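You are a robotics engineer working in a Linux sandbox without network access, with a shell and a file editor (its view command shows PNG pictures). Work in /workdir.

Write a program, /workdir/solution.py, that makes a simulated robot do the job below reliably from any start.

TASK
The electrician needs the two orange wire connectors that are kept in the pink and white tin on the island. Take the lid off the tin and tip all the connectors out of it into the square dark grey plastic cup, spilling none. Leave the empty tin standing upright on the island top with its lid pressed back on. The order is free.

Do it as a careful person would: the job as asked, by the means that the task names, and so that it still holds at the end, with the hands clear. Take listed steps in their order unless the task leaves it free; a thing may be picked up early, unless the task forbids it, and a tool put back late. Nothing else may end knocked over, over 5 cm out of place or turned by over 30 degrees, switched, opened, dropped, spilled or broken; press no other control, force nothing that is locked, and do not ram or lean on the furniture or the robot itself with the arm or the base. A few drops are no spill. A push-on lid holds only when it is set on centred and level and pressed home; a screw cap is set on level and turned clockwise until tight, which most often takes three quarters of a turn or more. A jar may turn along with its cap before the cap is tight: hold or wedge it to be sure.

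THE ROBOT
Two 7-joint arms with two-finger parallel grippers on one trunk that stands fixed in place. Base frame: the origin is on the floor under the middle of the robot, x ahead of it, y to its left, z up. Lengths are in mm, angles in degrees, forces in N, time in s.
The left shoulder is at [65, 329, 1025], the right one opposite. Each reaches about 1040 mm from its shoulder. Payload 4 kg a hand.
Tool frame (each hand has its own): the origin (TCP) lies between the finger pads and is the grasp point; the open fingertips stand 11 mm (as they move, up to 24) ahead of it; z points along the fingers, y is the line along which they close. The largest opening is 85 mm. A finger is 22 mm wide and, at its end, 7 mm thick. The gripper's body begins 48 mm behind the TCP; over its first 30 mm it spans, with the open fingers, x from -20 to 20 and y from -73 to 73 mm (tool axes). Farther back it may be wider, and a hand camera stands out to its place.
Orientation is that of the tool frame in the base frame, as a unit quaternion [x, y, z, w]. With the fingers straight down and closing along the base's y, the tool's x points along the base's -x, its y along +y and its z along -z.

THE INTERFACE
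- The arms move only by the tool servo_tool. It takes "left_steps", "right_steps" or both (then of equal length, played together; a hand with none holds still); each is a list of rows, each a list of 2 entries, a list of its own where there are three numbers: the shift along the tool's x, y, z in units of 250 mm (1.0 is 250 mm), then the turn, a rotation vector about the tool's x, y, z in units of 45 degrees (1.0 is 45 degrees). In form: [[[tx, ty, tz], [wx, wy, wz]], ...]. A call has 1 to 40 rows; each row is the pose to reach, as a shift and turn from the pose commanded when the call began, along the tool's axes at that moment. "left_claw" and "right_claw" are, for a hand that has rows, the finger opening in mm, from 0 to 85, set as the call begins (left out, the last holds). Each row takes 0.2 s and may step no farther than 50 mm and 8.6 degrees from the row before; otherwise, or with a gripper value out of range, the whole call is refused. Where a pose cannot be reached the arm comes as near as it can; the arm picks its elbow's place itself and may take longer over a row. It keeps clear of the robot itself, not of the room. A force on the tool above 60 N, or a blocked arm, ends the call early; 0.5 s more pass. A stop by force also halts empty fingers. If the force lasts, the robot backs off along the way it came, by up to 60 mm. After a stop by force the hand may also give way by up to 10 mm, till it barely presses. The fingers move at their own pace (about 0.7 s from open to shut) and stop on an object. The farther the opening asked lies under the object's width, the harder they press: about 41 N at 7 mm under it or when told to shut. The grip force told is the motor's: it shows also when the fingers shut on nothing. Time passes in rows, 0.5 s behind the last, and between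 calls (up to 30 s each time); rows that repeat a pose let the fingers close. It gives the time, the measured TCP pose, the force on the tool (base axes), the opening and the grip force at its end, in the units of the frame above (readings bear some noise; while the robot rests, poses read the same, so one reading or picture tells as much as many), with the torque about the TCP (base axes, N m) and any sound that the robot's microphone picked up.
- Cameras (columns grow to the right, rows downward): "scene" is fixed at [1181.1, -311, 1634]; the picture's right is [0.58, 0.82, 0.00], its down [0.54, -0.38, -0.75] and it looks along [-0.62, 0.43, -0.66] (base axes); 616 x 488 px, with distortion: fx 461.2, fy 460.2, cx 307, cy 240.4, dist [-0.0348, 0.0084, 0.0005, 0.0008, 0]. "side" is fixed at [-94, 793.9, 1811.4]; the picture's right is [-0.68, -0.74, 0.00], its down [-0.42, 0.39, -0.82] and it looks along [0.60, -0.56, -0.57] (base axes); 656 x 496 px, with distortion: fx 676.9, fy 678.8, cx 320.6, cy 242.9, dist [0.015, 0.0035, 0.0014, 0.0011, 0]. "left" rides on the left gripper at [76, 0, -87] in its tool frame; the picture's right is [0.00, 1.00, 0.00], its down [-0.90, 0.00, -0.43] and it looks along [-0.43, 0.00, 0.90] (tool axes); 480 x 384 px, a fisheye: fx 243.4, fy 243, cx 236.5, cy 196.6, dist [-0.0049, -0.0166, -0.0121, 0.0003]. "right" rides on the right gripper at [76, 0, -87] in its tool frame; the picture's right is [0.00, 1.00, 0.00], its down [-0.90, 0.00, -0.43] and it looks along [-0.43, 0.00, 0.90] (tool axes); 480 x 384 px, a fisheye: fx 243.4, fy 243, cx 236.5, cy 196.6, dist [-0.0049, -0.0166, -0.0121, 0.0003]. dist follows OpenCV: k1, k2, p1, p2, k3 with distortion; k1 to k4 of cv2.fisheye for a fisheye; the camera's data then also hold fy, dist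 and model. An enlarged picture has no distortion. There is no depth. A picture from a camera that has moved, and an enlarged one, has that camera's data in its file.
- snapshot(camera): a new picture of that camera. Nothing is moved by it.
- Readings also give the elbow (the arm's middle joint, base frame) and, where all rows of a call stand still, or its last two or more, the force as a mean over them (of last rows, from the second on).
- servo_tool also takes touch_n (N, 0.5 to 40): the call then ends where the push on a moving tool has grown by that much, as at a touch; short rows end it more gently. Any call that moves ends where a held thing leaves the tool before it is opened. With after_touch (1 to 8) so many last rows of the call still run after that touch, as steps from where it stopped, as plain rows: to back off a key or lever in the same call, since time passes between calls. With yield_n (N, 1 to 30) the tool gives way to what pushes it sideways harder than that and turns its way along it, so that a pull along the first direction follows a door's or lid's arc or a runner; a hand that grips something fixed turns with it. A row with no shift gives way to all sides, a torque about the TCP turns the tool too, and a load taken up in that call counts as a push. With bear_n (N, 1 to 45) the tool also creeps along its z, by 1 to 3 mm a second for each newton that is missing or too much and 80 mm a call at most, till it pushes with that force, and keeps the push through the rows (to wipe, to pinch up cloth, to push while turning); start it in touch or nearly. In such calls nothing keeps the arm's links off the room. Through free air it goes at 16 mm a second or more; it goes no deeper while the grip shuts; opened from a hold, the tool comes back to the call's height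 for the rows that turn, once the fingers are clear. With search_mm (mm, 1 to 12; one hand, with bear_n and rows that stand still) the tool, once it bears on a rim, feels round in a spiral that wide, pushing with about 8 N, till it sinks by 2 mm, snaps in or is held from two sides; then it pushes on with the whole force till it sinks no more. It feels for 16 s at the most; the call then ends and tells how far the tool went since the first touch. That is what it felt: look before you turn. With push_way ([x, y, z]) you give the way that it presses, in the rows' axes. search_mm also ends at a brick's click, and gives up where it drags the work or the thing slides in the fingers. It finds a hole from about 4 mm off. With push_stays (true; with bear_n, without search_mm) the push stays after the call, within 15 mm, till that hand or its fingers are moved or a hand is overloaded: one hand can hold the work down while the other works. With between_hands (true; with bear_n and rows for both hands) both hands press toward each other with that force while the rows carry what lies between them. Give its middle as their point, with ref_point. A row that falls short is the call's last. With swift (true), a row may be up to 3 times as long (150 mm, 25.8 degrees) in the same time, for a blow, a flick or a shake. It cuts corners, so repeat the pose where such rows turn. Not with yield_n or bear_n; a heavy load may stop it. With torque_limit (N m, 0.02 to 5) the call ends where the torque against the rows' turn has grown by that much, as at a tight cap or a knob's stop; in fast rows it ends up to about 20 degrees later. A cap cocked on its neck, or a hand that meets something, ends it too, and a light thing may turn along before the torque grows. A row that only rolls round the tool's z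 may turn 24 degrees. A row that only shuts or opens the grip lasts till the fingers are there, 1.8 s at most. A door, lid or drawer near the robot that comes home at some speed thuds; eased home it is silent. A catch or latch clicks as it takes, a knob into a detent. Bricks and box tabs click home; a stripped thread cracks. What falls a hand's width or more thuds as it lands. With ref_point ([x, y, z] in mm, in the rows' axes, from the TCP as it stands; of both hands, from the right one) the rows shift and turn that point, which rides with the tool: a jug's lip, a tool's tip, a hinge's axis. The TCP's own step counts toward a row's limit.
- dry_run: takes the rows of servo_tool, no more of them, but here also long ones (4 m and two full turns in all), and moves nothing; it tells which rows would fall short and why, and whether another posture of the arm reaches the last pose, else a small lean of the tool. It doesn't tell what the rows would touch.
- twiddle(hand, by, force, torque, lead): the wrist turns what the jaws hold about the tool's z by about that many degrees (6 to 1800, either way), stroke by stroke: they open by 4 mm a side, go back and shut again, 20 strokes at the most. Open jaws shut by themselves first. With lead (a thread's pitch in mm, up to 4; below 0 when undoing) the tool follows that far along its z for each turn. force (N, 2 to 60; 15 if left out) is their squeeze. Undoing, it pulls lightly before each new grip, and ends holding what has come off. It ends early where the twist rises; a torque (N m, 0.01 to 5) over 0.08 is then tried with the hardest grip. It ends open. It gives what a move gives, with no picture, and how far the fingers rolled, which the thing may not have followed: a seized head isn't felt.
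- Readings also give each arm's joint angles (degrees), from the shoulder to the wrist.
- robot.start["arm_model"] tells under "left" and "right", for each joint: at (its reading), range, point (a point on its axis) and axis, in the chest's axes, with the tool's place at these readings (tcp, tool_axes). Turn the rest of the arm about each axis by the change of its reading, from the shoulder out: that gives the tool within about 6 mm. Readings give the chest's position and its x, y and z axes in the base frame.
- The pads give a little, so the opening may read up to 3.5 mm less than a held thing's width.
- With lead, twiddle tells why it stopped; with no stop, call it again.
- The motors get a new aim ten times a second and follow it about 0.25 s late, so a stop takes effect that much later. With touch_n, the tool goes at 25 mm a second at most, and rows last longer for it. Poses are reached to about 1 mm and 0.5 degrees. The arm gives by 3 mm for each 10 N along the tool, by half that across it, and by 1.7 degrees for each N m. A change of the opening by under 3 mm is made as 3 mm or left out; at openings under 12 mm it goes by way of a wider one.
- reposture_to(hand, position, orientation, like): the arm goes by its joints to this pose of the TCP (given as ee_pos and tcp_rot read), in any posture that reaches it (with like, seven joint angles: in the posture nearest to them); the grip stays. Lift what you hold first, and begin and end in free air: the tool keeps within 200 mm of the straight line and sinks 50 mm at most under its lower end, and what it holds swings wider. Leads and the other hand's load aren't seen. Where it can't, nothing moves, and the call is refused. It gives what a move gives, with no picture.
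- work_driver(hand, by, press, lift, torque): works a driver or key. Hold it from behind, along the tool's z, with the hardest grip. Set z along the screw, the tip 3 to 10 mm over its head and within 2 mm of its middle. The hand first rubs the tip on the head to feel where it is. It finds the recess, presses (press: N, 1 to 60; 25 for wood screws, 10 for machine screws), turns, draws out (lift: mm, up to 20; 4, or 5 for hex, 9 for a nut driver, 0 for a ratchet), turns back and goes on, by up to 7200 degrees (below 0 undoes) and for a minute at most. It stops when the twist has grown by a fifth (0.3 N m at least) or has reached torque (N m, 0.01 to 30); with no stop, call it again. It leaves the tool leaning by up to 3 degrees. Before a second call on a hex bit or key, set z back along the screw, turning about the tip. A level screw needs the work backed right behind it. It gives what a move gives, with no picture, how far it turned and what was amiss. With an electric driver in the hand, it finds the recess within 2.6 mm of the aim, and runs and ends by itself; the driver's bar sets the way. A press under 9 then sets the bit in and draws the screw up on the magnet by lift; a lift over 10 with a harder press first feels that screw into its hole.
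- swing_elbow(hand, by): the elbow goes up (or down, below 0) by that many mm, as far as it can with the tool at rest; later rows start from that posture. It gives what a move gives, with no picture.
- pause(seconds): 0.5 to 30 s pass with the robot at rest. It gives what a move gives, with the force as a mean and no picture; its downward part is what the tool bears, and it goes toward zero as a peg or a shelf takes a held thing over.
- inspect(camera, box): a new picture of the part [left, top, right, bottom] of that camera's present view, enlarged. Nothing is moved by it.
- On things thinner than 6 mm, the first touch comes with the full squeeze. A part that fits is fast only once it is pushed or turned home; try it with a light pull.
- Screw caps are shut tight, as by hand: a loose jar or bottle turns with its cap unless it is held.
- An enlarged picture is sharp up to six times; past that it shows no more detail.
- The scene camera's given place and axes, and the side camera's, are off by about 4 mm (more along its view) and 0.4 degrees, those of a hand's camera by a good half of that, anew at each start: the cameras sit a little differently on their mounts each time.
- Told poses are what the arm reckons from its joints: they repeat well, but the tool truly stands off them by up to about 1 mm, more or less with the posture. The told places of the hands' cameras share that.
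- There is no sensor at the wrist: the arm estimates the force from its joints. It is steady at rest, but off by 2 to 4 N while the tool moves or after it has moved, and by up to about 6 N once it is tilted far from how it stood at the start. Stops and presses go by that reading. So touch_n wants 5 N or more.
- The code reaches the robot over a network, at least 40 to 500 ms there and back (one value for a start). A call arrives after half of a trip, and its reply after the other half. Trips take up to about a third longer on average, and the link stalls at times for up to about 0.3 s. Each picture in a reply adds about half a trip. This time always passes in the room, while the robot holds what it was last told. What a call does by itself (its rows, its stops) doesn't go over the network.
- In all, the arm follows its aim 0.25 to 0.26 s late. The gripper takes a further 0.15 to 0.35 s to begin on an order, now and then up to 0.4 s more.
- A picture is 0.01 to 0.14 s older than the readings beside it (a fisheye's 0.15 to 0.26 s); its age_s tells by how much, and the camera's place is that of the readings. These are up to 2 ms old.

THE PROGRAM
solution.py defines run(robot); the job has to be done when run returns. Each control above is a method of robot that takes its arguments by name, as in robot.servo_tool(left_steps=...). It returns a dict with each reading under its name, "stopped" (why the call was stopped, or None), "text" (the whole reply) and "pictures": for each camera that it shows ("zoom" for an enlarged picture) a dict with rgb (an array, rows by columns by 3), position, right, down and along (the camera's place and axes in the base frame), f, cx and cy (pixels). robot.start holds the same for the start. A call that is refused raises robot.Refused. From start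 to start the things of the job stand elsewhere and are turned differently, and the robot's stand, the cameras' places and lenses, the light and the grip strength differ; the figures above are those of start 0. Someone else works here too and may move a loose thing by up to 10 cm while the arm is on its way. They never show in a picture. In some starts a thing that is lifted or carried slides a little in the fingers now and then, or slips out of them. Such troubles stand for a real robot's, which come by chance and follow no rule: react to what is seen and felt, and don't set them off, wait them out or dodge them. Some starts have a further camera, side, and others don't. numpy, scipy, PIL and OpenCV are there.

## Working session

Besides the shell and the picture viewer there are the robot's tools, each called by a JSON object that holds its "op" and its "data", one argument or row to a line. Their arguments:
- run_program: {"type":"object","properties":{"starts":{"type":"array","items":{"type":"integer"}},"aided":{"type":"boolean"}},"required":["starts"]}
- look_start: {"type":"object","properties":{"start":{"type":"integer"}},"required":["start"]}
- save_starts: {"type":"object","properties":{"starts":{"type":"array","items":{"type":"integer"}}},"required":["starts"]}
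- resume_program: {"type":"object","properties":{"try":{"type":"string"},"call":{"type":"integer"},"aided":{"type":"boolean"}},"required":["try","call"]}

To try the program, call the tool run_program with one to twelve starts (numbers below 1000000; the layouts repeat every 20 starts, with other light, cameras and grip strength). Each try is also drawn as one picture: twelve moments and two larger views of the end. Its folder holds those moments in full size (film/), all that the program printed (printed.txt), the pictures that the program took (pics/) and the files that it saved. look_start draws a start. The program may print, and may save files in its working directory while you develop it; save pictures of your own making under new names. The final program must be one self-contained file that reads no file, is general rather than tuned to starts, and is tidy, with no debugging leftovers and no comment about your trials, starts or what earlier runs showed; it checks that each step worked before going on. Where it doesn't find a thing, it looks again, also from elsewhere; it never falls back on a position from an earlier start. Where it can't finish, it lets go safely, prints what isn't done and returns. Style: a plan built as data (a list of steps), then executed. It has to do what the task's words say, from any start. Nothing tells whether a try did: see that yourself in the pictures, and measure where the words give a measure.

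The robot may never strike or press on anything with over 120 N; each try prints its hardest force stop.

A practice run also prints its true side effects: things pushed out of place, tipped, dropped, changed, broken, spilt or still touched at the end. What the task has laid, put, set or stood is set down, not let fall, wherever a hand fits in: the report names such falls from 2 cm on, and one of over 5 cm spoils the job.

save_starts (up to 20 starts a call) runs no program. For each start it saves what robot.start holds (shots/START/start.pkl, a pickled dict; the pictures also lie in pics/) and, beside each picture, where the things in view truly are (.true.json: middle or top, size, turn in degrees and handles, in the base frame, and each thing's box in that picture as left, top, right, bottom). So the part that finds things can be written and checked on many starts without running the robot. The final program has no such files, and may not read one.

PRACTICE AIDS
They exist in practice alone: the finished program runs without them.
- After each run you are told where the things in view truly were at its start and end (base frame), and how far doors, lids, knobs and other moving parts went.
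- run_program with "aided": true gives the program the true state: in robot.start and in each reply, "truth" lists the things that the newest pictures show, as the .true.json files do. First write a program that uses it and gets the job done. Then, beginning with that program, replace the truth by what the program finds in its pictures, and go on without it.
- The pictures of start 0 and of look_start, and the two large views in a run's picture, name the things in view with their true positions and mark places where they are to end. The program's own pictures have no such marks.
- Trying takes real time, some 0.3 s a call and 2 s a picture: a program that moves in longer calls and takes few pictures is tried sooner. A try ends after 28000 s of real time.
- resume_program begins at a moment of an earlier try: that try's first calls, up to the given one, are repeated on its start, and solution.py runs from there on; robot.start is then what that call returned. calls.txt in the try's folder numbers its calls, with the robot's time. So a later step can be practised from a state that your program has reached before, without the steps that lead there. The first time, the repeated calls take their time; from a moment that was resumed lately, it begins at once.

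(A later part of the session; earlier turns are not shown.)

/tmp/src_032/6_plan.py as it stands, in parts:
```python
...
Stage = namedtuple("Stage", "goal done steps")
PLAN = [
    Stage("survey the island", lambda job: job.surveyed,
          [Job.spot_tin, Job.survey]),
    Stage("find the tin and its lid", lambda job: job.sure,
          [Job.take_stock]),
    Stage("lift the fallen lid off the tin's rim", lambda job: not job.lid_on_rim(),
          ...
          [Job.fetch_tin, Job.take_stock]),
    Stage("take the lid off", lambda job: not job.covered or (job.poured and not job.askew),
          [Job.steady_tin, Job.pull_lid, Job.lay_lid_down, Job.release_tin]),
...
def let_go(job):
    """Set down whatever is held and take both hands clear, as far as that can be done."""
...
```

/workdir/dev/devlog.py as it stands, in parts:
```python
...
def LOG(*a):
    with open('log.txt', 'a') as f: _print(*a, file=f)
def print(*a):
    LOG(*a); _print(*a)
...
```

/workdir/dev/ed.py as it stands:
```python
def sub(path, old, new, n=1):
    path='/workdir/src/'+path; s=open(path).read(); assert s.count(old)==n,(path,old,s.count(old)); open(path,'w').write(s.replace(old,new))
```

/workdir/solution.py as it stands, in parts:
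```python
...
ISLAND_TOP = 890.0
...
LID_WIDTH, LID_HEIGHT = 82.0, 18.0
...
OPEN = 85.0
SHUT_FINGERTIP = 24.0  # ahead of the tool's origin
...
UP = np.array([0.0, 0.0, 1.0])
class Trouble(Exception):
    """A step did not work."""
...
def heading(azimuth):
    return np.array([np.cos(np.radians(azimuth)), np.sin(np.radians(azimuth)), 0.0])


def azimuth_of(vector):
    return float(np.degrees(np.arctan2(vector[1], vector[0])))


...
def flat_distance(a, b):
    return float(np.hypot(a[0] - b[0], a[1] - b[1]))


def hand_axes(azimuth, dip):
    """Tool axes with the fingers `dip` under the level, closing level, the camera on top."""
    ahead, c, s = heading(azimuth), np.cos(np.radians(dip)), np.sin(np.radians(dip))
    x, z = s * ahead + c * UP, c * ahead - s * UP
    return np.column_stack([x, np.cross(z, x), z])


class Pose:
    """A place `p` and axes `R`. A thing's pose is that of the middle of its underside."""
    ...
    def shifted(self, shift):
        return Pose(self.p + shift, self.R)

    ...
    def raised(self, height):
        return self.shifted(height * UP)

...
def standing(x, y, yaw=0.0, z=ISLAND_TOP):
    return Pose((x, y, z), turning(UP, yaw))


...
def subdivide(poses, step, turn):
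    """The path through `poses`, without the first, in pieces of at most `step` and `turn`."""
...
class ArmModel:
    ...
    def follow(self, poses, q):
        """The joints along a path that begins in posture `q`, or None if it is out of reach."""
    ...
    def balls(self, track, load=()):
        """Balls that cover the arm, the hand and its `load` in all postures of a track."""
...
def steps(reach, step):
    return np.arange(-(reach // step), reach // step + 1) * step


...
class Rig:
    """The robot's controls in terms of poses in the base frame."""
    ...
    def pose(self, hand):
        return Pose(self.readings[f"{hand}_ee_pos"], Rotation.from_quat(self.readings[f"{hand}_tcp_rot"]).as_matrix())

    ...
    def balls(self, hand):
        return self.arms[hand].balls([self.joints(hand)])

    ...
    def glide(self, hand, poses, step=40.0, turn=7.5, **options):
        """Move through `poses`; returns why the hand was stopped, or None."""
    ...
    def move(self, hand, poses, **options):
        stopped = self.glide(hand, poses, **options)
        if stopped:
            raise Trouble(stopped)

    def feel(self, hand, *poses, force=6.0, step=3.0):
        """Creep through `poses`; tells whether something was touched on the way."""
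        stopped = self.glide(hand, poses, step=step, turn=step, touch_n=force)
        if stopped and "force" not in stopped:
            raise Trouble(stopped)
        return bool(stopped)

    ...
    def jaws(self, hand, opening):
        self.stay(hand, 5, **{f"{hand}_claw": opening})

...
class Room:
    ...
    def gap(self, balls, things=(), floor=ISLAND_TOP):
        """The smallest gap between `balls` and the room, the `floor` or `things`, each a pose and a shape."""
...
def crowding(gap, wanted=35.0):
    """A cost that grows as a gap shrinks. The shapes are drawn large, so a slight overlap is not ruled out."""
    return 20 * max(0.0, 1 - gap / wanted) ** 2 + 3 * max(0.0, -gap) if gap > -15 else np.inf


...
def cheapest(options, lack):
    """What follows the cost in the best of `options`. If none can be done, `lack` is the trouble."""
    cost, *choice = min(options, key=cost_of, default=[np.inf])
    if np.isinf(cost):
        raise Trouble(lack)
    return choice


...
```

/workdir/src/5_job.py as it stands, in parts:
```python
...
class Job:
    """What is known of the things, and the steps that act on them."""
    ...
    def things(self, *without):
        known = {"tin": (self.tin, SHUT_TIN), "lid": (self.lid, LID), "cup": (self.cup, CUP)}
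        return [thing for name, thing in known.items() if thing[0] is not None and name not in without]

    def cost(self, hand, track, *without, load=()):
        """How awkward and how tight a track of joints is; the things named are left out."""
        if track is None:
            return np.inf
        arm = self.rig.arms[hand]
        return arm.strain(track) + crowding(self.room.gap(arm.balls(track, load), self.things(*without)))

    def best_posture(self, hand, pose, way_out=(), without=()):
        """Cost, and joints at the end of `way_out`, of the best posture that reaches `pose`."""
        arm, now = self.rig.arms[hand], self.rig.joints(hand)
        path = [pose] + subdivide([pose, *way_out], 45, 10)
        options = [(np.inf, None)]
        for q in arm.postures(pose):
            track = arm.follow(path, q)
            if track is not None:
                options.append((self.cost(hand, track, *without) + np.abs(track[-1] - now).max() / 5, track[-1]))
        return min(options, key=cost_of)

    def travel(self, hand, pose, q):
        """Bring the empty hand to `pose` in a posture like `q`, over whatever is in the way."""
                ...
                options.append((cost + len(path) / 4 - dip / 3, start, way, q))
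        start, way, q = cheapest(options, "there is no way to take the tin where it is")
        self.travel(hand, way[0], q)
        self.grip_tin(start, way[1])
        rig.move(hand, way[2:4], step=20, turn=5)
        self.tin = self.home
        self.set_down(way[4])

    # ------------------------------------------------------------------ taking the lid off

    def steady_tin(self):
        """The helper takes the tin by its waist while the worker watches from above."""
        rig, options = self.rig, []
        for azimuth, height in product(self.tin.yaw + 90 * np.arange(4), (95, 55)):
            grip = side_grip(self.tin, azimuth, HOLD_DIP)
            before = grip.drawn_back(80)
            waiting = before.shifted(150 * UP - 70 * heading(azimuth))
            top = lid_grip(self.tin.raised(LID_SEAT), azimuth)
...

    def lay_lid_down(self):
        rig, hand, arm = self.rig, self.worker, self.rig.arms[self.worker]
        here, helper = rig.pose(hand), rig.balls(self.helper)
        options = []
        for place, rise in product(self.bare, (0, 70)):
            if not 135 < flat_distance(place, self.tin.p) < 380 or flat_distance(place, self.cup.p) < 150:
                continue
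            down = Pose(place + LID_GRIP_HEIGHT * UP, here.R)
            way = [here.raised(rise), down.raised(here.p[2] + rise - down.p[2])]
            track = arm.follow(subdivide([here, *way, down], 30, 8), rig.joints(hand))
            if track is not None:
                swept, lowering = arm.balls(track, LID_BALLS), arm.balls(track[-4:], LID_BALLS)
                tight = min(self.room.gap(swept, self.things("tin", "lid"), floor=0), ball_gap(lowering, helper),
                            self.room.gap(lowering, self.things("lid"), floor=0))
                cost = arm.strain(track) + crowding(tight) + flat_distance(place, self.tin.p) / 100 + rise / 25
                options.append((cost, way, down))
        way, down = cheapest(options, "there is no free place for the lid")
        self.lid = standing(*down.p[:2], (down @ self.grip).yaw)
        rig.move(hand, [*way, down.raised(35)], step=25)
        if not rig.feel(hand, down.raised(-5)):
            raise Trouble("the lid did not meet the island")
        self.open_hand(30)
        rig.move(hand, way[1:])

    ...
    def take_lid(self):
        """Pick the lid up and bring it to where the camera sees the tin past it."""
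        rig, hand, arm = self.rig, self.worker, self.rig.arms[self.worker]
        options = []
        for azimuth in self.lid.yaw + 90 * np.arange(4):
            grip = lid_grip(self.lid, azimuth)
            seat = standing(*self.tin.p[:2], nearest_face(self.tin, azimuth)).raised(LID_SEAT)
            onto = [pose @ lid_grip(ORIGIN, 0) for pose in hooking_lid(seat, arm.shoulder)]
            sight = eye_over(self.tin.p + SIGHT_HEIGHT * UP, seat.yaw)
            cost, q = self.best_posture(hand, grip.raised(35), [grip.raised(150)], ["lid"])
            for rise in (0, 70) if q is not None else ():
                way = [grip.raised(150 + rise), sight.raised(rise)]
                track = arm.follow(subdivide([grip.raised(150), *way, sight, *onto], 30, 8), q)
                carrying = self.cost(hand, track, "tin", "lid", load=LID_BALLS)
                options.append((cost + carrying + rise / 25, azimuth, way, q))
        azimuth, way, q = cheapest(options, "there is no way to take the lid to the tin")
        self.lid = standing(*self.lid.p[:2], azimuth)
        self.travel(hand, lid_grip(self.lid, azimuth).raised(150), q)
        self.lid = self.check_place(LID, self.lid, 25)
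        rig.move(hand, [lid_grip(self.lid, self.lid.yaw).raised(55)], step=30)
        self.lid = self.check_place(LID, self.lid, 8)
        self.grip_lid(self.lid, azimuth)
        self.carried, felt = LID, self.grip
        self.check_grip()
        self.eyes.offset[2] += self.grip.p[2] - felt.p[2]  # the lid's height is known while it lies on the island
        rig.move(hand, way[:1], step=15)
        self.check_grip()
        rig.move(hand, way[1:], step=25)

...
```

View /workdir/runs/033_start312/film.png

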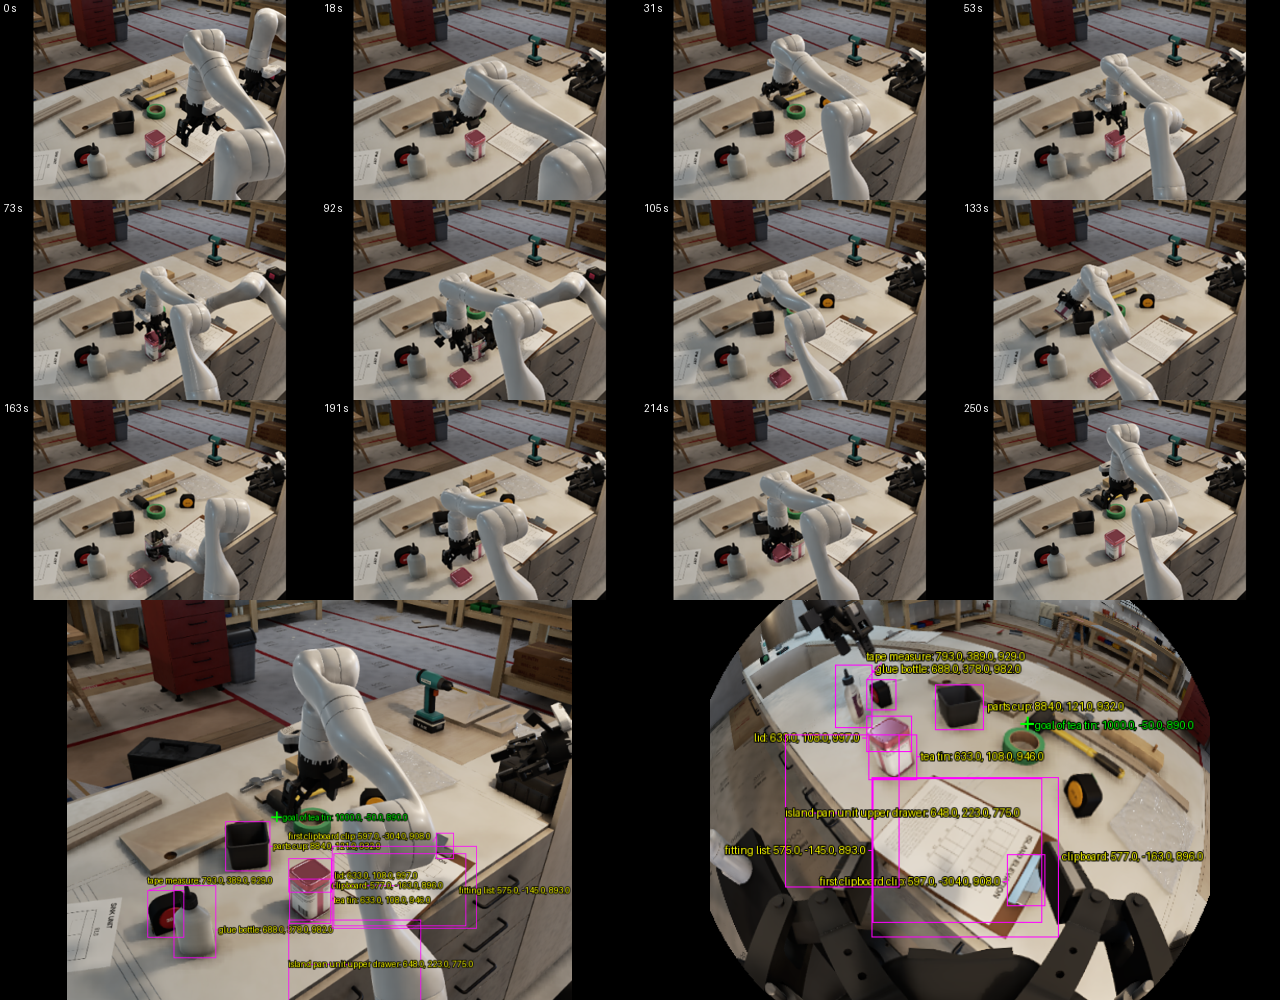

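```bash
cd /workdir && cp solution.py /tmp/solution_032.py && python - <<'E'
import sys; sys.path.insert(0,'dev')
from ed import sub
J='src/5_job.py'
sub(J,'''    def cost(self, hand, track, *without, load=()):''','''    def cost(self, hand, track, *without, load=(), floor=ISLAND_TOP):''')
sub(J,'''crowding(self.room.gap(arm.balls(track, load), self.things(*without)))''','''crowding(self.room.gap(arm.balls(track, load), self.things(*without), floor))''')
sub(J,'''    def best_posture(self, hand, pose, way_out=(), without=()):''','''    def best_posture(self, hand, pose, way_out=(), without=(), floor=ISLAND_TOP):''')
sub(J,'''                options.append((self.cost(hand, track, *without) + np.abs(track[-1] - now).max() / 5, track[-1]))
''','''                cost = self.cost(hand, track, *without, floor=floor)
                options.append((cost + np.abs(track[-1] - now).max() / 5, track[-1]))
''')
sub(J,'''self.best_posture(hand, grip.raised(35), [grip.raised(150)], ["lid"])''','''self.best_posture(hand, grip, [grip.raised(150)], ["lid"], floor=0)''')
sub(J,'''        for place, rise in product(self.bare, (0, 70)):
            if not 135 < flat_distance(place, self.tin.p) < 380 or flat_distance(place, self.cup.p) < 150:
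                continue
''','''        for place, rise in product(self.lid_places(), (0, 70)):
''')
sub(J,'''    def lay_lid_down(self):
''','''    def lid_places(self):
        return [place for place in self.bare
                if 135 < flat_distance(place, self.tin.p) < 380 and flat_distance(place, self.cup.p) > 150]

    def lay_lid_down(self):
''')
sub(J,'''    # ------------------------------------------------------------------ taking the lid off
''','''    def lid_beside_tin(self):
        return self.lid is not None and flat_distance(self.lid.p, self.tin.p) < 120

    def slide_lid_clear(self):
        """The open hand does not fit round a lid close to the tin, so the shut fingertips draw it away."""
        rig, hand, arm = self.rig, self.worker, self.rig.arms[self.worker]
        away, options = azimuth_of(self.lid.p - self.tin.p), []
        for azimuth in away + steps(135, 45):
            top = Pose(self.lid.p + 12 * heading(away) + (LID_HEIGHT + SHUT_FINGERTIP) * UP, hand_axes(azimuth, 90))
            cost, q = self.best_posture(hand, top, [top.raised(110)], ["lid"], floor=0)
            for place in self.lid_places() if q is not None else ():
                path = subdivide([top, top.shifted(place - self.lid.p)], 25, 8)
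                swept = np.array([(*(self.lid.p + pose.p - top.p), 0.55 * LID_WIDTH) for pose in path])
                sliding = (self.cost(hand, arm.follow(path, q), "lid", floor=0)
                           + crowding(self.room.gap(swept, self.things("lid"), floor=0), 20))
                options.append((cost + sliding + len(path) / 2, top, q, place))
        top, q, place = cheapest(options, "there is no free place to slide the lid to")
        self.travel(hand, top.raised(110), q)
        rig.jaws(hand, 0)
        if not rig.feel(hand, top.raised(-8), step=5) or rig.pose(hand).p[2] > top.p[2] + 30:
            raise Trouble("the fingertips did not meet the lid")
        rig.glide(hand, [rig.pose(hand).shifted(place - self.lid.p)], step=8, bear_n=10)
        self.lid = standing(*place[:2], self.lid.yaw)
        rig.move(hand, [rig.pose(hand).raised(110)], step=15, **{f"{hand}_claw": OPEN})

    # ------------------------------------------------------------------ taking the lid off
''')
sub('src/6_plan.py','''    Stage("take the lid off",''','''    Stage("slide the fallen lid clear of the tin", lambda job: not job.lid_beside_tin(),
          [Job.slide_lid_clear, Job.take_stock]),
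    Stage("take the lid off",''')
E
cat dev/ed.py; cat dev/moved.py | head -30; cat dev/lg.sh; sed -n 121,124p runs/033_start318/calls.txt
```

```text
def sub(path, old, new, n=1):
    path='/workdir/src/'+path; s=open(path).read(); assert s.count(old)==n,(path,old,s.count(old)); open(path,'w').write(s.replace(old,new))

# dev only: falsify remembered places, as if someone had moved the things
_rng = np.random.default_rng(5); _done = set()
def _before(stage, k, attr, dist, also_home=False):
    f = PLAN[stage].steps[k]
    def g(job):
        if (stage, k, attr) not in _done:
            _done.add((stage, k, attr)); d = dist * heading(_rng.uniform(0, 360) + job.cup.p[0] * 7)
            setattr(job, attr, getattr(job, attr).shifted(d)); LOG('BIAS', attr, _r(d))
        f(job)
    PLAN[stage].steps[k] = g
_before(4, 0, 'tin', 90); _before(5, 0, 'cup', 95); _before(5, 1, 'cup', 45); _before(6, 0, 'lid', 90); _before(6, 1, 'tin', 85); _before(7, 0, 'tin', 70)
#!/bin/sh
# lg.sh RUN FROM_PATTERN NLINES
grep -A"${3:-40}" -m1 "$2" /workdir/runs/$1/log.txt | sed 's/ cup\[[^ ]*//; s/left_//g; s/right_//g; s/stopped in row/row/; s/; the commanded.*measured one//' | cut -c1-${4:-230}
121 252.6 s servo_tool
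122 254.7 s servo_tool
123 256.0 s servo_tool
124 258.2 s servo_toolTraceback (most recent call last):
  File "<stdin>", line 4, in <module>
  File "/workdir/dev/ed.py", line 2, in sub
    path='/workdir/src/'+path; s=open(path).read(); assert s.count(old)==n,(path,old,s.count(old)); open(path,'w').write(s.replace(old,new))
                                 ~~~~^^^^^^
FileNotFoundError: [Errno 2] No such file or directory: '/workdir/src/src/5_job.py'
```

```bash
cd /workdir && python - <<'E'
import sys; sys.path.insert(0,'dev')
from ed import sub
J='5_job.py'
sub(J,'''    def cost(self, hand, track, *without, load=()):''','''    def cost(self, hand, track, *without, load=(), floor=ISLAND_TOP):''')
sub(J,'''crowding(self.room.gap(arm.balls(track, load), self.things(*without)))''','''crowding(self.room.gap(arm.balls(track, load), self.things(*without), floor))''')
sub(J,'''    def best_posture(self, hand, pose, way_out=(), without=()):''','''    def best_posture(self, hand, pose, way_out=(), without=(), floor=ISLAND_TOP):''')
sub(J,'''                options.append((self.cost(hand, track, *without) + np.abs(track[-1] - now).max() / 5, track[-1]))
''','''                cost = self.cost(hand, track, *without, floor=floor)
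                options.append((cost + np.abs(track[-1] - now).max() / 5, track[-1]))
''')
sub(J,'''self.best_posture(hand, grip.raised(35), [grip.raised(150)], ["lid"])''','''self.best_posture(hand, grip, [grip.raised(150)], ["lid"], floor=0)''')
sub(J,'''        for place, rise in product(self.bare, (0, 70)):
            if not 135 < flat_distance(place, self.tin.p) < 380 or flat_distance(place, self.cup.p) < 150:
                continue
''','''        for place, rise in product(self.lid_places(), (0, 70)):
''')
sub(J,'''    def lay_lid_down(self):
''','''    def lid_places(self):
        return [place for place in self.bare
                if 135 < flat_distance(place, self.tin.p) < 380 and flat_distance(place, self.cup.p) > 150]

    def lay_lid_down(self):
''')
sub(J,'''    # ------------------------------------------------------------------ taking the lid off
''','''    def lid_beside_tin(self):
        return self.lid is not None and flat_distance(self.lid.p, self.tin.p) < 120

    def slide_lid_clear(self):
        """The open hand does not fit round a lid close to the tin, so the shut fingertips draw it away."""
        rig, hand, arm = self.rig, self.worker, self.rig.arms[self.worker]
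        away, options = azimuth_of(self.lid.p - self.tin.p), []
        for azimuth in away + steps(135, 45):
            top = Pose(self.lid.p + 12 * heading(away) + (LID_HEIGHT + SHUT_FINGERTIP) * UP, hand_axes(azimuth, 90))
            cost, q = self.best_posture(hand, top, [top.raised(110)], ["lid"], floor=0)
            for place in self.lid_places() if q is not None else ():
                path = subdivide([top, top.shifted(place - self.lid.p)], 25, 8)
                swept = np.array([(*(self.lid.p + pose.p - top.p), 0.55 * LID_WIDTH) for pose in path])
                sliding = (self.cost(hand, arm.follow(path, q), "lid", floor=0)
                           + crowding(self.room.gap(swept, self.things("lid"), floor=0), 20))
                options.append((cost + sliding + len(path) / 2, top, q, place))
        top, q, place = cheapest(options, "there is no free place to slide the lid to")
        self.travel(hand, top.raised(110), q)
        rig.jaws(hand, 0)
        if not rig.feel(hand, top.raised(-8), step=5) or rig.pose(hand).p[2] > top.p[2] + 30:
            raise Trouble("the fingertips did not meet the lid")
        rig.glide(hand, [rig.pose(hand).shifted(place - self.lid.p)], step=8, bear_n=10)
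        self.lid = standing(*place[:2], self.lid.yaw)
        rig.move(hand, [rig.pose(hand).raised(110)], step=15, **{f"{hand}_claw": OPEN})

    # ------------------------------------------------------------------ taking the lid off
''')
sub('6_plan.py','''    Stage("take the lid off",''','''    Stage("slide the fallen lid clear of the tin", lambda job: not job.lid_beside_tin(),
          [Job.slide_lid_clear, Job.take_stock]),
    Stage("take the lid off",''')
E
cat > dev/liddrop2.py <<'E'

# dev only: let the lid go on the last part of its way to the tin, to practise the recovery
def run(robot):
    job = Job(robot)
    for f in PLAN[0].steps + PLAN[1].steps: f(job)
    job.poured = True
    rng = np.random.default_rng(int(abs(robot.start['left_ee_pos'][0] * 10 + robot.start['right_ee_pos'][1] * 1000)))
    _move = Rig.move; B = [None]
    def move(self, hand, poses, **k):
        import sys
        if B[0] is not None and sys._getframe(1).f_code.co_name == 'take_lid' and k.get('step') == 25:
            s, B[0] = B[0], None
            path = subdivide([self.pose(hand)] + list(poses), 3, 90)
            near = [i for i, p in enumerate(path) if flat_distance(p.p, job.tin.p) < s]
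            _move(self, hand, [path[near[0] if near else -1]], **k)
            self.jaws(hand, OPEN); raise Trouble('dev drop')
        return _move(self, hand, poses, **k)
    Rig.move = move
    for b in [rng.uniform(70, 90), rng.uniform(85, 115), rng.uniform(70, 100)]:
        B[0] = b; LOG('BIAS', b)
        job.askew, job.pressed = True, False
        for _ in range(9):
            undone = [st for st in PLAN if not st.done(job)]
            if not undone: break
            try:
                for f in undone[0].steps: f(job)
            except Trouble as t:
                print(f"Could not {undone[0].goal}: {t}"); job.sure = False; let_go(job)
                if 'no lid was found' in str(t): return
        else: return
        print('round done')
        job.sure = False
E
./build.sh log dev/liddrop2.py && python -c "import ast;ast.parse(open('solution.py').read())"
```

```text
(no output)
```

{"op": "run_program", "data": {
  "starts": [221,222,229,234],
  "aided": true
}}

```text
start 221: the program ran to its end; ended at 313 s after 198 calls; force stops 0; side effects: none; picture: runs/034_start221/film.png
truly, at the start (base frame, mm): tea tin middle [630.0, 202.0, 946.0], turned 90.0 degrees; parts cup middle [814.0, 169.0, 932.0], turned 46.0 degrees; island top top [1000.0, -50.0, 890.0], turned 90.0 degrees; fitting list middle [575.0, -145.0, 893.0], its own corners [[662.0, 8.0, 893.0], [448.0, -22.0, 893.0], [487.0, -298.0, 893.0], [701.0, -268.0, 893.0]], 100% lying open; lid middle [630.0, 202.0, 997.0], turned 90.0 degrees; clipboard middle [577.0, -163.0, 896.0], turned -172.0 degrees
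truly, at the end (base frame, mm): 
truly, parts that move: first clipboard clip turns from 0 (shut) to 30 (open) degrees: -0 at the start, -0 to -0 on the way, -0 at the end; red tape measure hook slides from 0 (shut) to 75 (open) mm: -0 at the start, -0 to -0 on the way, -0 at the end; island pan unit upper drawer slides from 0 (shut) to 454 (open) mm: 0 at the start, 0 to 0 on the way, 0 at the end; yellow tape measure hook slides from 0 (shut) to 75 (open) mm: -0 at the start, -0 to -0 on the way, -0 at the end; island pan unit centre drawer slides from 0 (shut) to 454 (open) mm: 0 at the start, 0 to 0 on the way, 0 at the end; island linen unit upper drawer slides from 0 (shut) to 454 (open) mm: 0 at the start, 0 to 0 on the way, 0 at the end
Could not set the lid on the empty tin: stopped in row 10 (left hand): the held thing left the tool; the commanded pose is now the measured one
Could not set the lid on the empty tin: stopped in row 6 (left hand): the held thing left the tool; the commanded pose is now the measured one
Could not set the lid on the empty tin: dev drop
Could not set the lid on the empty tin: the lid did not go down round the tin's rim

start 222: the program ran to its end; ended at 646 s after 372 calls; force stops 0; side effects: tea tin/cap was dropped, not set down; picture: runs/034_start222/film.png
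truly, at the start (base frame, mm): tea tin middle [572.0, 160.0, 946.0], turned 90.0 degrees; parts cup middle [804.0, 39.0, 932.0], turned 48.0 degrees; island top top [1000.0, -50.0, 890.0], turned 90.0 degrees; lid middle [572.0, 160.0, 997.0], turned 90.0 degrees; fitting list middle [575.0, -145.0, 893.0], its own corners [[662.0, 8.0, 893.0], [448.0, -22.0, 893.0], [487.0, -298.0, 893.0], [701.0, -268.0, 893.0]], 100% lying open; clipboard middle [577.0, -163.0, 896.0], turned -172.0 degrees
truly, at the end (base frame, mm): tea tin middle [579.0, 157.0, 946.0], turned 89.0 degrees; parts cup middle [804.0, 39.0, 932.0], turned 48.0 degrees; island top top [1000.0, -50.0, 890.0], turned 90.0 degrees; lid middle [579.0, 157.0, 997.0], turned 89.0 degrees; glue bottle middle [688.0, 378.0, 982.0], turned 55.0 degrees; first clipboard clip middle [597.0, -304.0, 908.0], turned to -0.0 degrees (shut 0.0, open 30.0); clipboard middle [577.0, -163.0, 896.0], turned -172.0 degrees; fitting list middle [575.0, -145.0, 893.0], its own corners [[662.0, 8.0, 893.0], [448.0, -22.0, 893.0], [487.0, -298.0, 893.0], [701.0, -268.0, 893.0]], 100% lying open; tape measure middle [793.0, 389.0, 929.0], turned 80.0 degrees; island pan unit upper drawer middle [648.0, 223.0, 775.0], slid to 0.0 (shut 0.0, open 454.0)
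truly, parts that move: first clipboard clip turns from 0 (shut) to 30 (open) degrees: -0 at the start, -0 to -0 on the way, -0 at the end; red tape measure hook slides from 0 (shut) to 75 (open) mm: -0 at the start, -0 to -0 on the way, -0 at the end; island pan unit upper drawer slides from 0 (shut) to 454 (open) mm: 0 at the start, 0 to 0 on the way, 0 at the end; island pan unit centre drawer slides from 0 (shut) to 454 (open) mm: 0 at the start, 0 to 0 on the way, 0 at the end; island linen unit upper drawer slides from 0 (shut) to 454 (open) mm: 0 at the start, 0 to 0 on the way, 0 at the end; yellow tape measure hook slides from 0 (shut) to 75 (open) mm: -0 at the start, -0 to -0 on the way, -0 at the end
Could not set the lid on the empty tin: dev drop
round done
Could not take the lid off: stopped in row 11 (left hand): the held thing left the tool; the commanded pose is now the measured one
Could not set the lid on the empty tin: dev drop
round done
Could not set the lid on the empty tin: dev drop
round done

start 229: the program ran to its end; ended at 424 s after 245 calls; force stops 0; side effects: none; picture: runs/034_start229/film.png
truly, at the start (base frame, mm): tea tin middle [593.0, 160.0, 946.0], turned 90.0 degrees; parts cup middle [840.0, 34.0, 932.0], turned -19.0 degrees; island top top [1000.0, -50.0, 890.0], turned 90.0 degrees; lid middle [593.0, 160.0, 997.0], turned 90.0 degrees; fitting list middle [575.0, -145.0, 893.0], its own corners [[662.0, 8.0, 893.0], [448.0, -22.0, 893.0], [487.0, -298.0, 893.0], [701.0, -268.0, 893.0]], 100% lying open; clipboard middle [577.0, -163.0, 896.0], turned -172.0 degrees; first clipboard clip middle [597.0, -304.0, 908.0], turned to -0.0 degrees (shut 0.0, open 30.0)
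truly, at the end (base frame, mm): tea tin middle [614.0, 144.0, 946.0], turned 88.0 degrees; parts cup middle [840.0, 34.0, 932.0], turned -19.0 degrees; island top top [1000.0, -50.0, 890.0], turned 90.0 degrees; lid middle [541.0, 420.0, 899.0], turned -92.0 degrees; glue bottle middle [688.0, 377.0, 982.0], turned 55.0 degrees; first clipboard clip middle [597.0, -304.0, 908.0], turned to -0.0 degrees (shut 0.0, open 30.0); clipboard middle [577.0, -163.0, 896.0], turned -172.0 degrees; fitting list middle [575.0, -145.0, 893.0], its own corners [[662.0, 8.0, 893.0], [448.0, -22.0, 893.0], [487.0, -298.0, 893.0], [701.0, -268.0, 893.0]], 100% lying open; tape measure middle [793.0, 389.0, 929.0], turned 80.0 degrees
truly, parts that move: first clipboard clip turns from 0 (shut) to 30 (open) degrees: -0 at the start, -0 to -0 on the way, -0 at the end; island pan unit upper drawer slides from 0 (shut) to 454 (open) mm: 0 at the start, 0 to 0 on the way, 0 at the end; yellow tape measure hook slides from 0 (shut) to 75 (open) mm: -0 at the start, -0 to -0 on the way, -0 at the end; island pan unit centre drawer slides from 0 (shut) to 454 (open) mm: 0 at the start, 0 to 0 on the way, 0 at the end; island linen unit upper drawer slides from 0 (shut) to 454 (open) mm: 0 at the start, 0 to 0 on the way, 0 at the end; red tape measure hook slides from 0 (shut) to 75 (open) mm: -0 at the start, -0 to -0 on the way, -0 at the end
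Could not set the lid on the empty tin: stopped in row 8 (left hand): the held thing left the tool; the commanded pose is now the measured one
Could not set the lid on the empty tin: dev drop
Could not set the lid on the empty tin: the lid did not go down round the tin's rim
Could not set the lid on the empty tin: the lid did not go down round the tin's rim

start 234: the program ran to its end; ended at 596 s after 354 calls; force stops 0; side effects: tea tin/cap was dropped, not set down; picture: runs/034_start234/film.png
truly, at the start (base frame, mm): tea tin middle [630.0, 110.0, 946.0], turned 90.0 degrees; parts cup middle [818.0, 194.0, 932.0], turned 120.0 degrees; island top top [1000.0, -50.0, 890.0], turned 90.0 degrees; lid middle [630.0, 110.0, 997.0], turned 90.0 degrees; fitting list middle [575.0, -145.0, 893.0], its own corners [[662.0, 8.0, 893.0], [448.0, -22.0, 893.0], [487.0, -298.0, 893.0], [701.0, -268.0, 893.0]], 100% lying open; clipboard middle [577.0, -163.0, 896.0], turned -172.0 degrees
truly, at the end (base frame, mm): tea tin middle [635.0, 108.0, 946.0], turned 90.0 degrees; parts cup middle [818.0, 194.0, 932.0], turned 120.0 degrees; island top top [1000.0, -50.0, 890.0], turned 90.0 degrees; lid middle [635.0, 108.0, 997.0], turned 90.0 degrees; first clipboard clip middle [597.0, -304.0, 908.0], turned to -0.0 degrees (shut 0.0, open 30.0); glue bottle middle [688.0, 378.0, 982.0], turned 55.0 degrees; clipboard middle [577.0, -163.0, 896.0], turned -172.0 degrees; fitting list middle [575.0, -145.0, 893.0], its own corners [[662.0, 8.0, 893.0], [448.0, -22.0, 893.0], [487.0, -298.0, 893.0], [701.0, -268.0, 893.0]], 100% lying open; tape measure middle [793.0, 389.0, 929.0], turned 80.0 degrees; island pan unit upper drawer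 middle [648.0, 223.0, 775.0], slid to 0.0 (shut 0.0, open 454.0)
truly, parts that move: first clipboard clip turns from 0 (shut) to 30 (open) degrees: -0 at the start, -0 to -0 on the way, -0 at the end; red tape measure hook slides from 0 (shut) to 75 (open) mm: -0 at the start, -0 to -0 on the way, -0 at the end; island pan unit upper drawer slides from 0 (shut) to 454 (open) mm: 0 at the start, 0 to 0 on the way, 0 at the end; yellow tape measure hook slides from 0 (shut) to 75 (open) mm: -0 at the start, -0 to -0 on the way, -0 at the end; island cutlery unit upper drawer slides from 0 (shut) to 454 (open) mm: 0 at the start, 0 to 0 on the way, 0 at the end; island pan unit centre drawer slides from 0 (shut) to 454 (open) mm: 0 at the start, 0 to 0 on the way, 0 at the end
Could not set the lid on the empty tin: dev drop
round done
Could not set the lid on the empty tin: dev drop
round done
Could not set the lid on the empty tin: dev drop
round done
```

```bash
cd /workdir && for n in 221 229; do echo == $n; grep -A200 -m1 'dev drop' runs/034_start$n/log.txt | grep -v '^  #.*swi ' | sed 's/ cup\[[^ ]*//; s/ tor\[[^ ]*//g; s/left_//g; s/stopped in row/row/; s/; the commanded.*measured one//; s/ M=[^ ]*//; s/ q=\[[^]]*\]//; s/(left hand): the push on the tool grew by as much as/push/' | cut -c1-190 | head -62; done
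```

```text
== 221
Could not set the lid on the empty tin: dev drop
STEP put_back cpu=19
STEP lower_in_place cpu=19
STEP clear_worker cpu=19
  #128 203.6 ser l  p=[553.8,287.4,1208.4] F=[0.4,-0.4,0.4] w=85.2   | tin[630,202,946]y90t0 lid[604,482,899]y74t180
STEP clear_helper cpu=19
STEP take_stock cpu=19
  #130 210.0 ser l  p=[589.3,211.0,1102.2] F=[-0.7,0.5,-0.8] w=85.2   | tin[630,202,946]y90t0 lid[604,482,899]y74t180
   rec22 locate open tin: [630.1,201.8,890.0] y0.2 q=1.00 moved=[0.2,-0.3] err=[0.1,-0.2] 0.2
  #132 213.4 ser l  p=[511.8,383.5,1102.3] F=[-0.2,0.3,-1.1] w=85.2   | tin[630,202,946]y90t0 lid[604,482,899]y74t180
   rec23 locate lid: [604.5,481.5,892.4] y164.4 q=0.93 moved=[51.5,93.4] err=[0.5,-0.5] 0.4
  #135 215.9 ser l  p=[564.8,471.0,1101.3] F=[-0.8,-0.5,-0.3] w=85.2   | tin[630,202,946]y90t0 lid[604,482,899]y74t180
   rec24 locate lid: [604.5,481.5,897.6] y-15.9 q=1.00 moved=[0.0,0.0] err=[0.5,-0.5] 0.1
STEP take_lid cpu=21
   take_lid cost 12.6 of 8 cpu=21
  #140 221.6 ser l  p=[603.6,481.8,1051.0] F=[-1.3,0.1,0.0] w=85.2   | tin[630,202,946]y90t0 lid[604,482,899]y74t180
   rec25 locate lid: [604.3,481.5,897.3] y-105.9 q=0.98 moved=[-0.2,-0.1] err=[0.3,-0.5] 0.1
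  #143 223.8 ser l  p=[603.0,481.5,956.1] F=[-0.7,0.5,-0.2] w=85.2   | tin[630,202,946]y90t0 lid[604,482,899]y74t180
   rec26 locate lid: [603.3,481.8,892.2] y-105.8 q=0.82 moved=[0.7,-0.1] err=[-0.7,-0.2] 0.2
  #146 225.6 ser l  p=[603.3,481.7,926.6] F=[-0.7,-0.6,0.8] w=85.2   | tin[630,202,946]y90t0 lid[604,482,899]y74t180
  #147 228.2 ser l {'touch_n': 8} p=[603.2,481.5,901.8] F=[-1.1,-0.1,0.2] w=85.2   | tin[630,202,946]y90t0 lid[604,482,899]y74t180
  #148 230.3 ser l {'claw': 72.0} p=[603.1,482.0,902.7] F=[-0.7,-0.6,3.7] w=81.6   | tin[630,202,946]y90t0 lid[604,481,899]y74t180
   rec27 in_hand lid: change=[1.3,-0.3,2.0] [0.0,-1.9,-0.0] tool_in_thing=[-1.2,0.4,10.8]
  #150 233.4 ser l  p=[605.1,481.2,1050.1] F=[-1.5,0.1,-0.3] w=81.6   | tin[630,202,946]y90t0 lid[606,481,1047]y74t180
   rec28 in_hand lid: change=[0.2,-0.5,-1.5] [-0.0,-0.8,-0.0] tool_in_thing=[-1.2,0.9,12.3]
  #152 236.9 ser l  p=[553.8,201.4,1051.1] F=[-0.4,-0.7,-0.5] w=81.6   | tin[630,202,946]y90t0 lid[554,201,1048]y90t180
STEP set_lid_on cpu=21
  #153 237.9 ser l  p=[553.8,201.4,1051.1] F=[-0.5,-0.6,-0.7] w=81.6   | tin[630,202,946]y90t0 lid[554,201,1048]y90t180
   rec29 in_hand lid: change=[-0.8,0.0,0.1] [0.0,1.0,0.0] tool_in_thing=[-0.6,0.9,12.2]
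   rec30 locate open tin: [629.7,201.7,888.9] y0.3 q=1.00 moved=[-0.5,-0.1] err=[-0.3,-0.3] 0.3
  #156 240.6 ser l  p=[624.3,207.6,1034.1] F=[-1.0,-0.2,-0.9] w=81.6   | tin[630,202,946]y90t0 lid[626,207,1031]y90t170
  #157 245.3 ser l {'touch_n': 8} p=[632.3,199.5,1015.3] F=[-0.6,-1.0,1.0] w=81.6 row 20 (left hand): the force on the tool changed by as much as was asked; the commanded pose now l  | tin[6
   rec31 in_hand lid: change=[0.3,0.0,0.2] [-0.0,0.3,0.0] tool_in_thing=[-1.0,0.8,12.0]
  #159 247.6 ser l  p=[633.1,199.9,1060.2] F=[-0.7,-1.3,-1.1] w=81.6   | tin[634,198,946]y90t0 lid[634,200,1057]y91t179
  #160 249.2 ser l  p=[553.0,201.2,1050.8] F=[-0.4,-0.6,-0.2] w=81.6   | tin[634,198,946]y90t0 lid[554,201,1047]y90t180
   rec32 in_hand lid: change=[-0.2,-0.1,-0.2] [-0.0,-0.8,0.0] tool_in_thing=[-0.6,0.9,12.3]
   rec33 locate open tin: [633.9,197.3,888.9] y0.8 q=1.00 moved=[4.3,-4.4] err=[-0.1,-0.7] 0.8
  #163 251.8 ser l  p=[629.6,202.7,1034.7] F=[-0.2,0.0,-0.5] w=81.6   | tin[634,198,946]y90t0 lid[631,202,1032]y90t171
  #164 256.6 ser l {'touch_n': 8} p=[636.1,195.3,1015.5] F=[-0.7,-0.4,0.5] w=81.6 row 20 (left hand): the force on the tool changed by as much as was asked; the commanded pose now l  | tin[6
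   rec34 in_hand lid: change=[0.1,-0.1,0.4] [-0.0,0.3,0.0] tool_in_thing=[-0.8,1.0,11.9]
  #166 258.9 ser l  p=[636.7,195.0,1059.2] F=[-0.3,0.7,-0.4] w=81.6   | tin[638,194,946]y91t0 lid[637,195,1056]y91t179
  #167 260.5 ser l  p=[557.3,196.9,1051.5] F=[-2.1,0.1,-1.4] w=81.6   | tin[638,194,946]y91t0 lid[558,197,1048]y91t179
   rec35 in_hand lid: change=[0.2,-0.5,0.3] [-0.0,-0.6,-0.0] tool_in_thing=[-0.8,1.5,11.7]
   rec36 locate open tin: [637.5,193.6,888.8] y0.8 q=0.98 moved=[3.5,-3.7] err=[-0.5,-0.4] -0.2
  #170 263.2 ser l  p=[632.9,199.1,1033.8] F=[-2.0,0.3,-0.2] w=81.6   | tin[638,194,946]y91t0 lid[634,198,1031]y90t171
  #171 268.0 ser l {'touch_n': 8} p=[639.9,193.1,1015.1] F=[-0.9,-0.1,1.6] w=81.6 row 21 (left hand): the force on the tool changed by as much as was asked; the commanded pose now l  | tin[6
   rec37 in_hand lid: change=[0.0,0.5,-0.1] [-0.0,-0.1,0.0] tool_in_thing=[-0.8,0.9,11.8]
  #173 270.3 ser l  p=[640.2,192.0,1059.0] F=[0.0,-0.1,0.7] w=81.6   | tin[641,191,946]y90t0 lid[641,192,1056]y91t178
  #174 271.9 ser l  p=[561.4,193.0,1051.5] F=[-0.7,0.1,-0.1] w=81.6   | tin[641,191,946]y90t0 lid[562,193,1048]y91t180
   rec38 in_hand lid: change=[-0.3,0.3,-0.6] [-0.0,0.8,-0.0] tool_in_thing=[-0.7,0.6,12.4]
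   rec39 locate open tin: [641.3,190.7,888.8] y0.6 q=1.00 moved=[3.8,-2.9] err=[0.3,-0.3] 0.6
  #177 274.6 ser l  p=[636.7,195.5,1034.5] F=[-0.2,1.0,0.5] w=81.6   | tin[641,191,946]y90t0 lid[638,195,1031]y90t171
  #178 279.4 ser l {'touch_n': 8} p=[642.4,189.5,1015.1] F=[-0.4,0.1,-0.7] w=81.6 row 21 (left hand): the force on the tool changed by as much as was asked; the commanded pose now l  | tin[6
   rec40 in_hand lid: change=[0.8,-0.4,0.5] [0.0,0.1,0.0] tool_in_thing=[-1.4,1.0,11.9]
  #180 281.7 ser l  p=[642.7,189.5,1059.5] F=[-0.2,-0.4,-1.3] w=81.6   | tin[645,188,946]y90t0 lid[643,189,1056]y91t179
  #181 283.4 ser l  p=[565.4,189.5,1051.2] F=[0.0,0.0,1.2] w=81.6   | tin[645,188,946]y90t0 lid[566,189,1048]y91t180
   rec41 in_hand lid: change=[-1.0,0.2,-0.2] [0.0,-0.2,-0.0] tool_in_thing=[-0.4,0.8,12.1]
   rec42 locate open tin: [645.0,187.2,888.9] y90.3 q=1.00 moved=[3.7,-3.5] err=[-0.0,-0.8] 0.3
  #184 286.0 ser l  p=[640.2,192.3,1034.0] F=[0.1,-0.8,-1.5] w=81.6   | tin[645,188,946]y90t0 lid[641,192,1031]y90t171
  #185 290.9 ser l {'touch_n': 8} p=[647.2,186.2,1015.2] F=[-1.0,-0.5,0.3] w=81.6 row 21 (left hand): the force on the tool changed by as much as was asked; the commanded pose now l  | tin[6
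   rec43 in_hand lid: change=[0.7,-0.5,0.1] [0.0,0.3,0.0] tool_in_thing=[-1.1,1.3,12.0]
  #187 293.2 ser l  p=[647.3,185.5,1059.8] F=[0.7,0.3,-0.1] w=81.6   | tin[648,185,946]y90t0 lid[648,185,1057]y91t179
== 229
Could not set the lid on the empty tin: dev drop
STEP put_back cpu=17
STEP lower_in_place cpu=17
STEP clear_worker cpu=17
  #105 171.8 ser l  p=[538.5,238.4,1210.3] F=[-0.3,2.1,-2.1] w=85.2   | tin[595,161,946]y89t0 lid[544,403,899]y-116t180
STEP clear_helper cpu=17
STEP take_stock cpu=17
  #106 176.4 ser l  p=[556.6,173.9,1101.4] F=[-0.2,1.0,-1.8] w=85.2   | tin[595,161,946]y89t0 lid[544,403,899]y-116t180
   rec17 locate open tin: [596.2,161.3,890.1] y-90.8 q=1.00 moved=[-0.0,0.1] err=[1.2,0.3] 0.2
  #108 179.8 ser l  p=[498.1,413.0,1102.4] F=[-0.7,1.3,-2.3] w=85.2   | tin[595,161,946]y89t0 lid[544,403,899]y-116t180
   rec18 locate lid: [544.8,403.3,896.8] y154.0 q=1.00 moved=[5.0,-16.7] err=[0.8,0.3] 0.0
STEP take_lid cpu=18
   take_lid cost 0.8 of 8 cpu=19
  #111 184.1 ser l  p=[545.4,403.3,1050.9] F=[-0.2,0.8,0.0] w=85.2   | tin[595,161,946]y89t0 lid[544,403,899]y-116t180
   rec19 locate lid: [544.7,403.8,896.0] y-26.1 q=0.92 moved=[-0.1,0.5] err=[0.7,0.8] -0.1
  #114 186.5 ser l  p=[543.1,402.1,956.3] F=[0.4,1.0,-0.4] w=85.2   | tin[595,161,946]y89t0 lid[544,403,899]y-116t180
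   rec20 locate lid: [544.2,403.2,894.4] y64.6 q=0.73 moved=[0.2,0.8] err=[0.2,0.2] 0.6
  #117 188.5 ser l  p=[544.3,401.5,926.6] F=[-0.5,0.7,0.4] w=85.2   | tin[595,161,946]y89t0 lid[544,403,899]y-116t180
  #118 191.2 ser l {'touch_n': 8} p=[543.6,402.1,901.0] F=[-0.6,2.2,0.5] w=85.2   | tin[595,161,946]y89t0 lid[544,403,899]y-116t180
  #119 193.4 ser l {'claw': 72.0} p=[544.0,402.1,902.8] F=[-0.4,1.0,3.5] w=81.6   | tin[595,161,946]y89t0 lid[544,403,899]y-116t180
   rec21 in_hand lid: change=[2.8,-0.3,2.1] [0.0,-1.5,-0.1] tool_in_thing=[-2.0,0.3,10.8]
  #121 196.6 ser l  p=[544.7,403.7,1049.3] F=[0.2,0.6,-0.2] w=81.6   | tin[595,161,946]y89t0 lid[545,405,1046]y-116t180
   rec22 in_hand lid: change=[-0.3,-0.2,-2.3] [0.0,-0.0,-0.0] tool_in_thing=[-1.8,0.5,13.1]
  #123 200.6 ser l  p=[595.5,85.7,1051.8] F=[-0.2,1.2,0.6] w=81.6   | tin[595,161,946]y89t0 lid[595,87,1048]y-91t180
STEP set_lid_on cpu=19
  #124 201.7 ser l  p=[595.2,85.5,1050.8] F=[0.0,0.9,-0.5] w=81.6   | tin[595,161,946]y89t0 lid[595,87,1047]y-92t180
   rec23 in_hand lid: change=[-0.5,-0.7,-0.1] [0.1,-0.2,0.1] tool_in_thing=[-1.2,1.2,13.2]
   rec24 locate open tin: [595.4,161.8,889.3] y179.0 q=1.00 moved=[-0.8,0.6] err=[0.4,0.8] -0.0
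  #127 204.8 ser l  p=[589.5,165.3,1035.3] F=[1.8,0.4,0.0] w=81.6   | tin[595,161,946]y89t0 lid[590,166,1032]y-92t169
  #128 209.1 ser l {'touch_n': 8} p=[596.2,158.7,1017.1] F=[0.4,1.0,1.2] w=81.6 row 18 (left hand): the force on the tool changed by as much as was asked; the commanded pose now l  | tin[598
   rec25 in_hand lid: change=[0.3,0.1,-0.0] [0.0,-0.1,0.0] tool_in_thing=[-1.5,1.1,13.2]
  #130 211.5 ser l  p=[597.5,156.9,1062.0] F=[0.2,0.2,-0.5] w=81.6   | tin[598,158,946]y89t0 lid[597,158,1058]y-91t179
  #131 213.0 ser l  p=[594.1,86.0,1050.9] F=[-0.4,0.3,-0.1] w=81.6   | tin[598,158,946]y89t0 lid[594,87,1047]y-92t180
   rec26 in_hand lid: change=[0.1,0.1,-0.1] [0.0,-0.3,0.0] tool_in_thing=[-1.5,1.0,13.3]
   rec27 locate open tin: [598.8,158.5,889.1] y-1.0 q=1.00 moved=[3.4,-3.4] err=[0.8,0.5] 0.0
  #134 215.9 ser l  p=[592.4,161.9,1035.6] F=[0.7,0.5,-1.1] w=81.6   | tin[598,158,946]y89t0 lid[593,162,1032]y-92t169
  #135 220.3 ser l {'touch_n': 8} p=[601.3,154.3,1017.1] F=[0.2,0.9,2.3] w=81.6 row 18 (left hand): the force on the tool changed by as much as was asked; the commanded pose now l  | tin[602
   rec28 in_hand lid: change=[-0.1,0.2,-0.3] [0.0,0.5,0.0] tool_in_thing=[-1.5,0.9,13.6]
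  #137 222.7 ser l  p=[601.8,153.5,1061.6] F=[0.4,1.4,0.0] w=81.6   | tin[602,154,946]y89t0 lid[602,155,1058]y-91t178
  #138 224.2 ser l  p=[597.4,82.4,1050.6] F=[0.1,0.9,0.1] w=81.6   | tin[602,154,946]y89t0 lid[597,84,1047]y-91t180
   rec29 in_hand lid: change=[-0.2,-0.1,0.7] [-0.0,-0.1,0.1] tool_in_thing=[-1.3,1.0,12.9]
   rec30 locate open tin: [602.8,154.4,889.2] y178.6 q=1.00 moved=[4.0,-4.1] err=[0.8,0.4] -0.4
  #141 227.0 ser l  p=[597.0,157.9,1035.3] F=[-0.4,0.6,0.0] w=81.6   | tin[602,154,946]y89t0 lid[597,159,1032]y-92t169
  #142 231.6 ser l {'touch_n': 8} p=[605.1,150.5,1015.9] F=[0.1,0.4,1.9] w=81.6 row 19 (left hand): the force on the tool changed by as much as was asked; the commanded pose now l  | tin[606
   rec31 in_hand lid: change=[0.5,0.0,-0.1] [-0.0,0.2,0.0] tool_in_thing=[-1.8,0.9,13.0]
  #144 234.0 ser l  p=[604.9,150.2,1060.6] F=[1.2,1.1,0.8] w=81.6   | tin[606,150,946]y88t0 lid[605,152,1057]y-92t179
  #145 235.5 ser l  p=[600.7,78.6,1051.4] F=[-0.2,0.9,0.5] w=81.6   | tin[606,150,946]y88t0 lid[601,80,1048]y-92t180
   rec32 in_hand lid: change=[-0.8,-0.4,-0.4] [-0.0,-0.1,0.1] tool_in_thing=[-0.9,1.4,13.4]
   rec33 locate open tin: [606.7,151.0,889.3] y-1.3 q=1.00 moved=[3.9,-3.3] err=[0.7,1.0] 0.7
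  #148 238.3 ser l  p=[600.6,154.9,1035.4] F=[-0.2,0.2,-0.5] w=81.6   | tin[606,150,946]y88t0 lid[601,156,1032]y-92t169
  #149 242.8 ser l {'touch_n': 8} p=[608.3,147.3,1016.4] F=[0.3,0.5,0.6] w=81.6 row 19 (left hand): the force on the tool changed by as much as was asked; the commanded pose now l  | tin[610
   rec34 in_hand lid: change=[1.1,0.2,0.4] [-0.0,-0.4,0.0] tool_in_thing=[-2.0,1.2,13.1]
  #151 245.2 ser l  p=[608.6,147.7,1061.2] F=[0.1,1.1,-0.8] w=81.6   | tin[610,147,946]y88t0 lid[609,149,1058]y-92t179
  #152 246.7 ser l  p=[604.5,74.5,1050.2] F=[0.2,2.0,0.7] w=81.6   | tin[610,147,946]y88t0 lid[604,76,1047]y-91t180
   rec35 in_hand lid: change=[-0.6,-0.3,-0.0] [-0.0,-0.1,0.1] tool_in_thing=[-1.4,1.5,13.1]
   rec36 locate open tin: [610.5,147.3,889.0] y178.5 q=1.00 moved=[3.9,-3.7] err=[0.5,0.3] 0.5
  #155 249.6 ser l  p=[605.1,151.2,1035.5] F=[1.1,0.6,-0.6] w=81.6   | tin[610,147,946]y88t0 lid[605,152,1032]y-92t169
  #156 254.0 ser l {'touch_n': 8} p=[611.3,143.1,1016.6] F=[-0.4,2.1,0.5] w=81.6 row 18 (left hand): the force on the tool changed by as much as was asked; the commanded pose now l  | tin[61
   rec37 in_hand lid: change=[0.5,0.4,0.1] [-0.1,0.2,0.0] tool_in_thing=[-1.9,1.1,13.0]
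  #158 256.4 ser l  p=[611.8,142.9,1061.2] F=[0.3,1.8,-0.6] w=81.6   | tin[613,143,946]y88t0 lid[612,144,1058]y-92t178
Could not set the lid on the empty tin: the lid did not go down round the tin's rim
STEP put_back cpu=21
```

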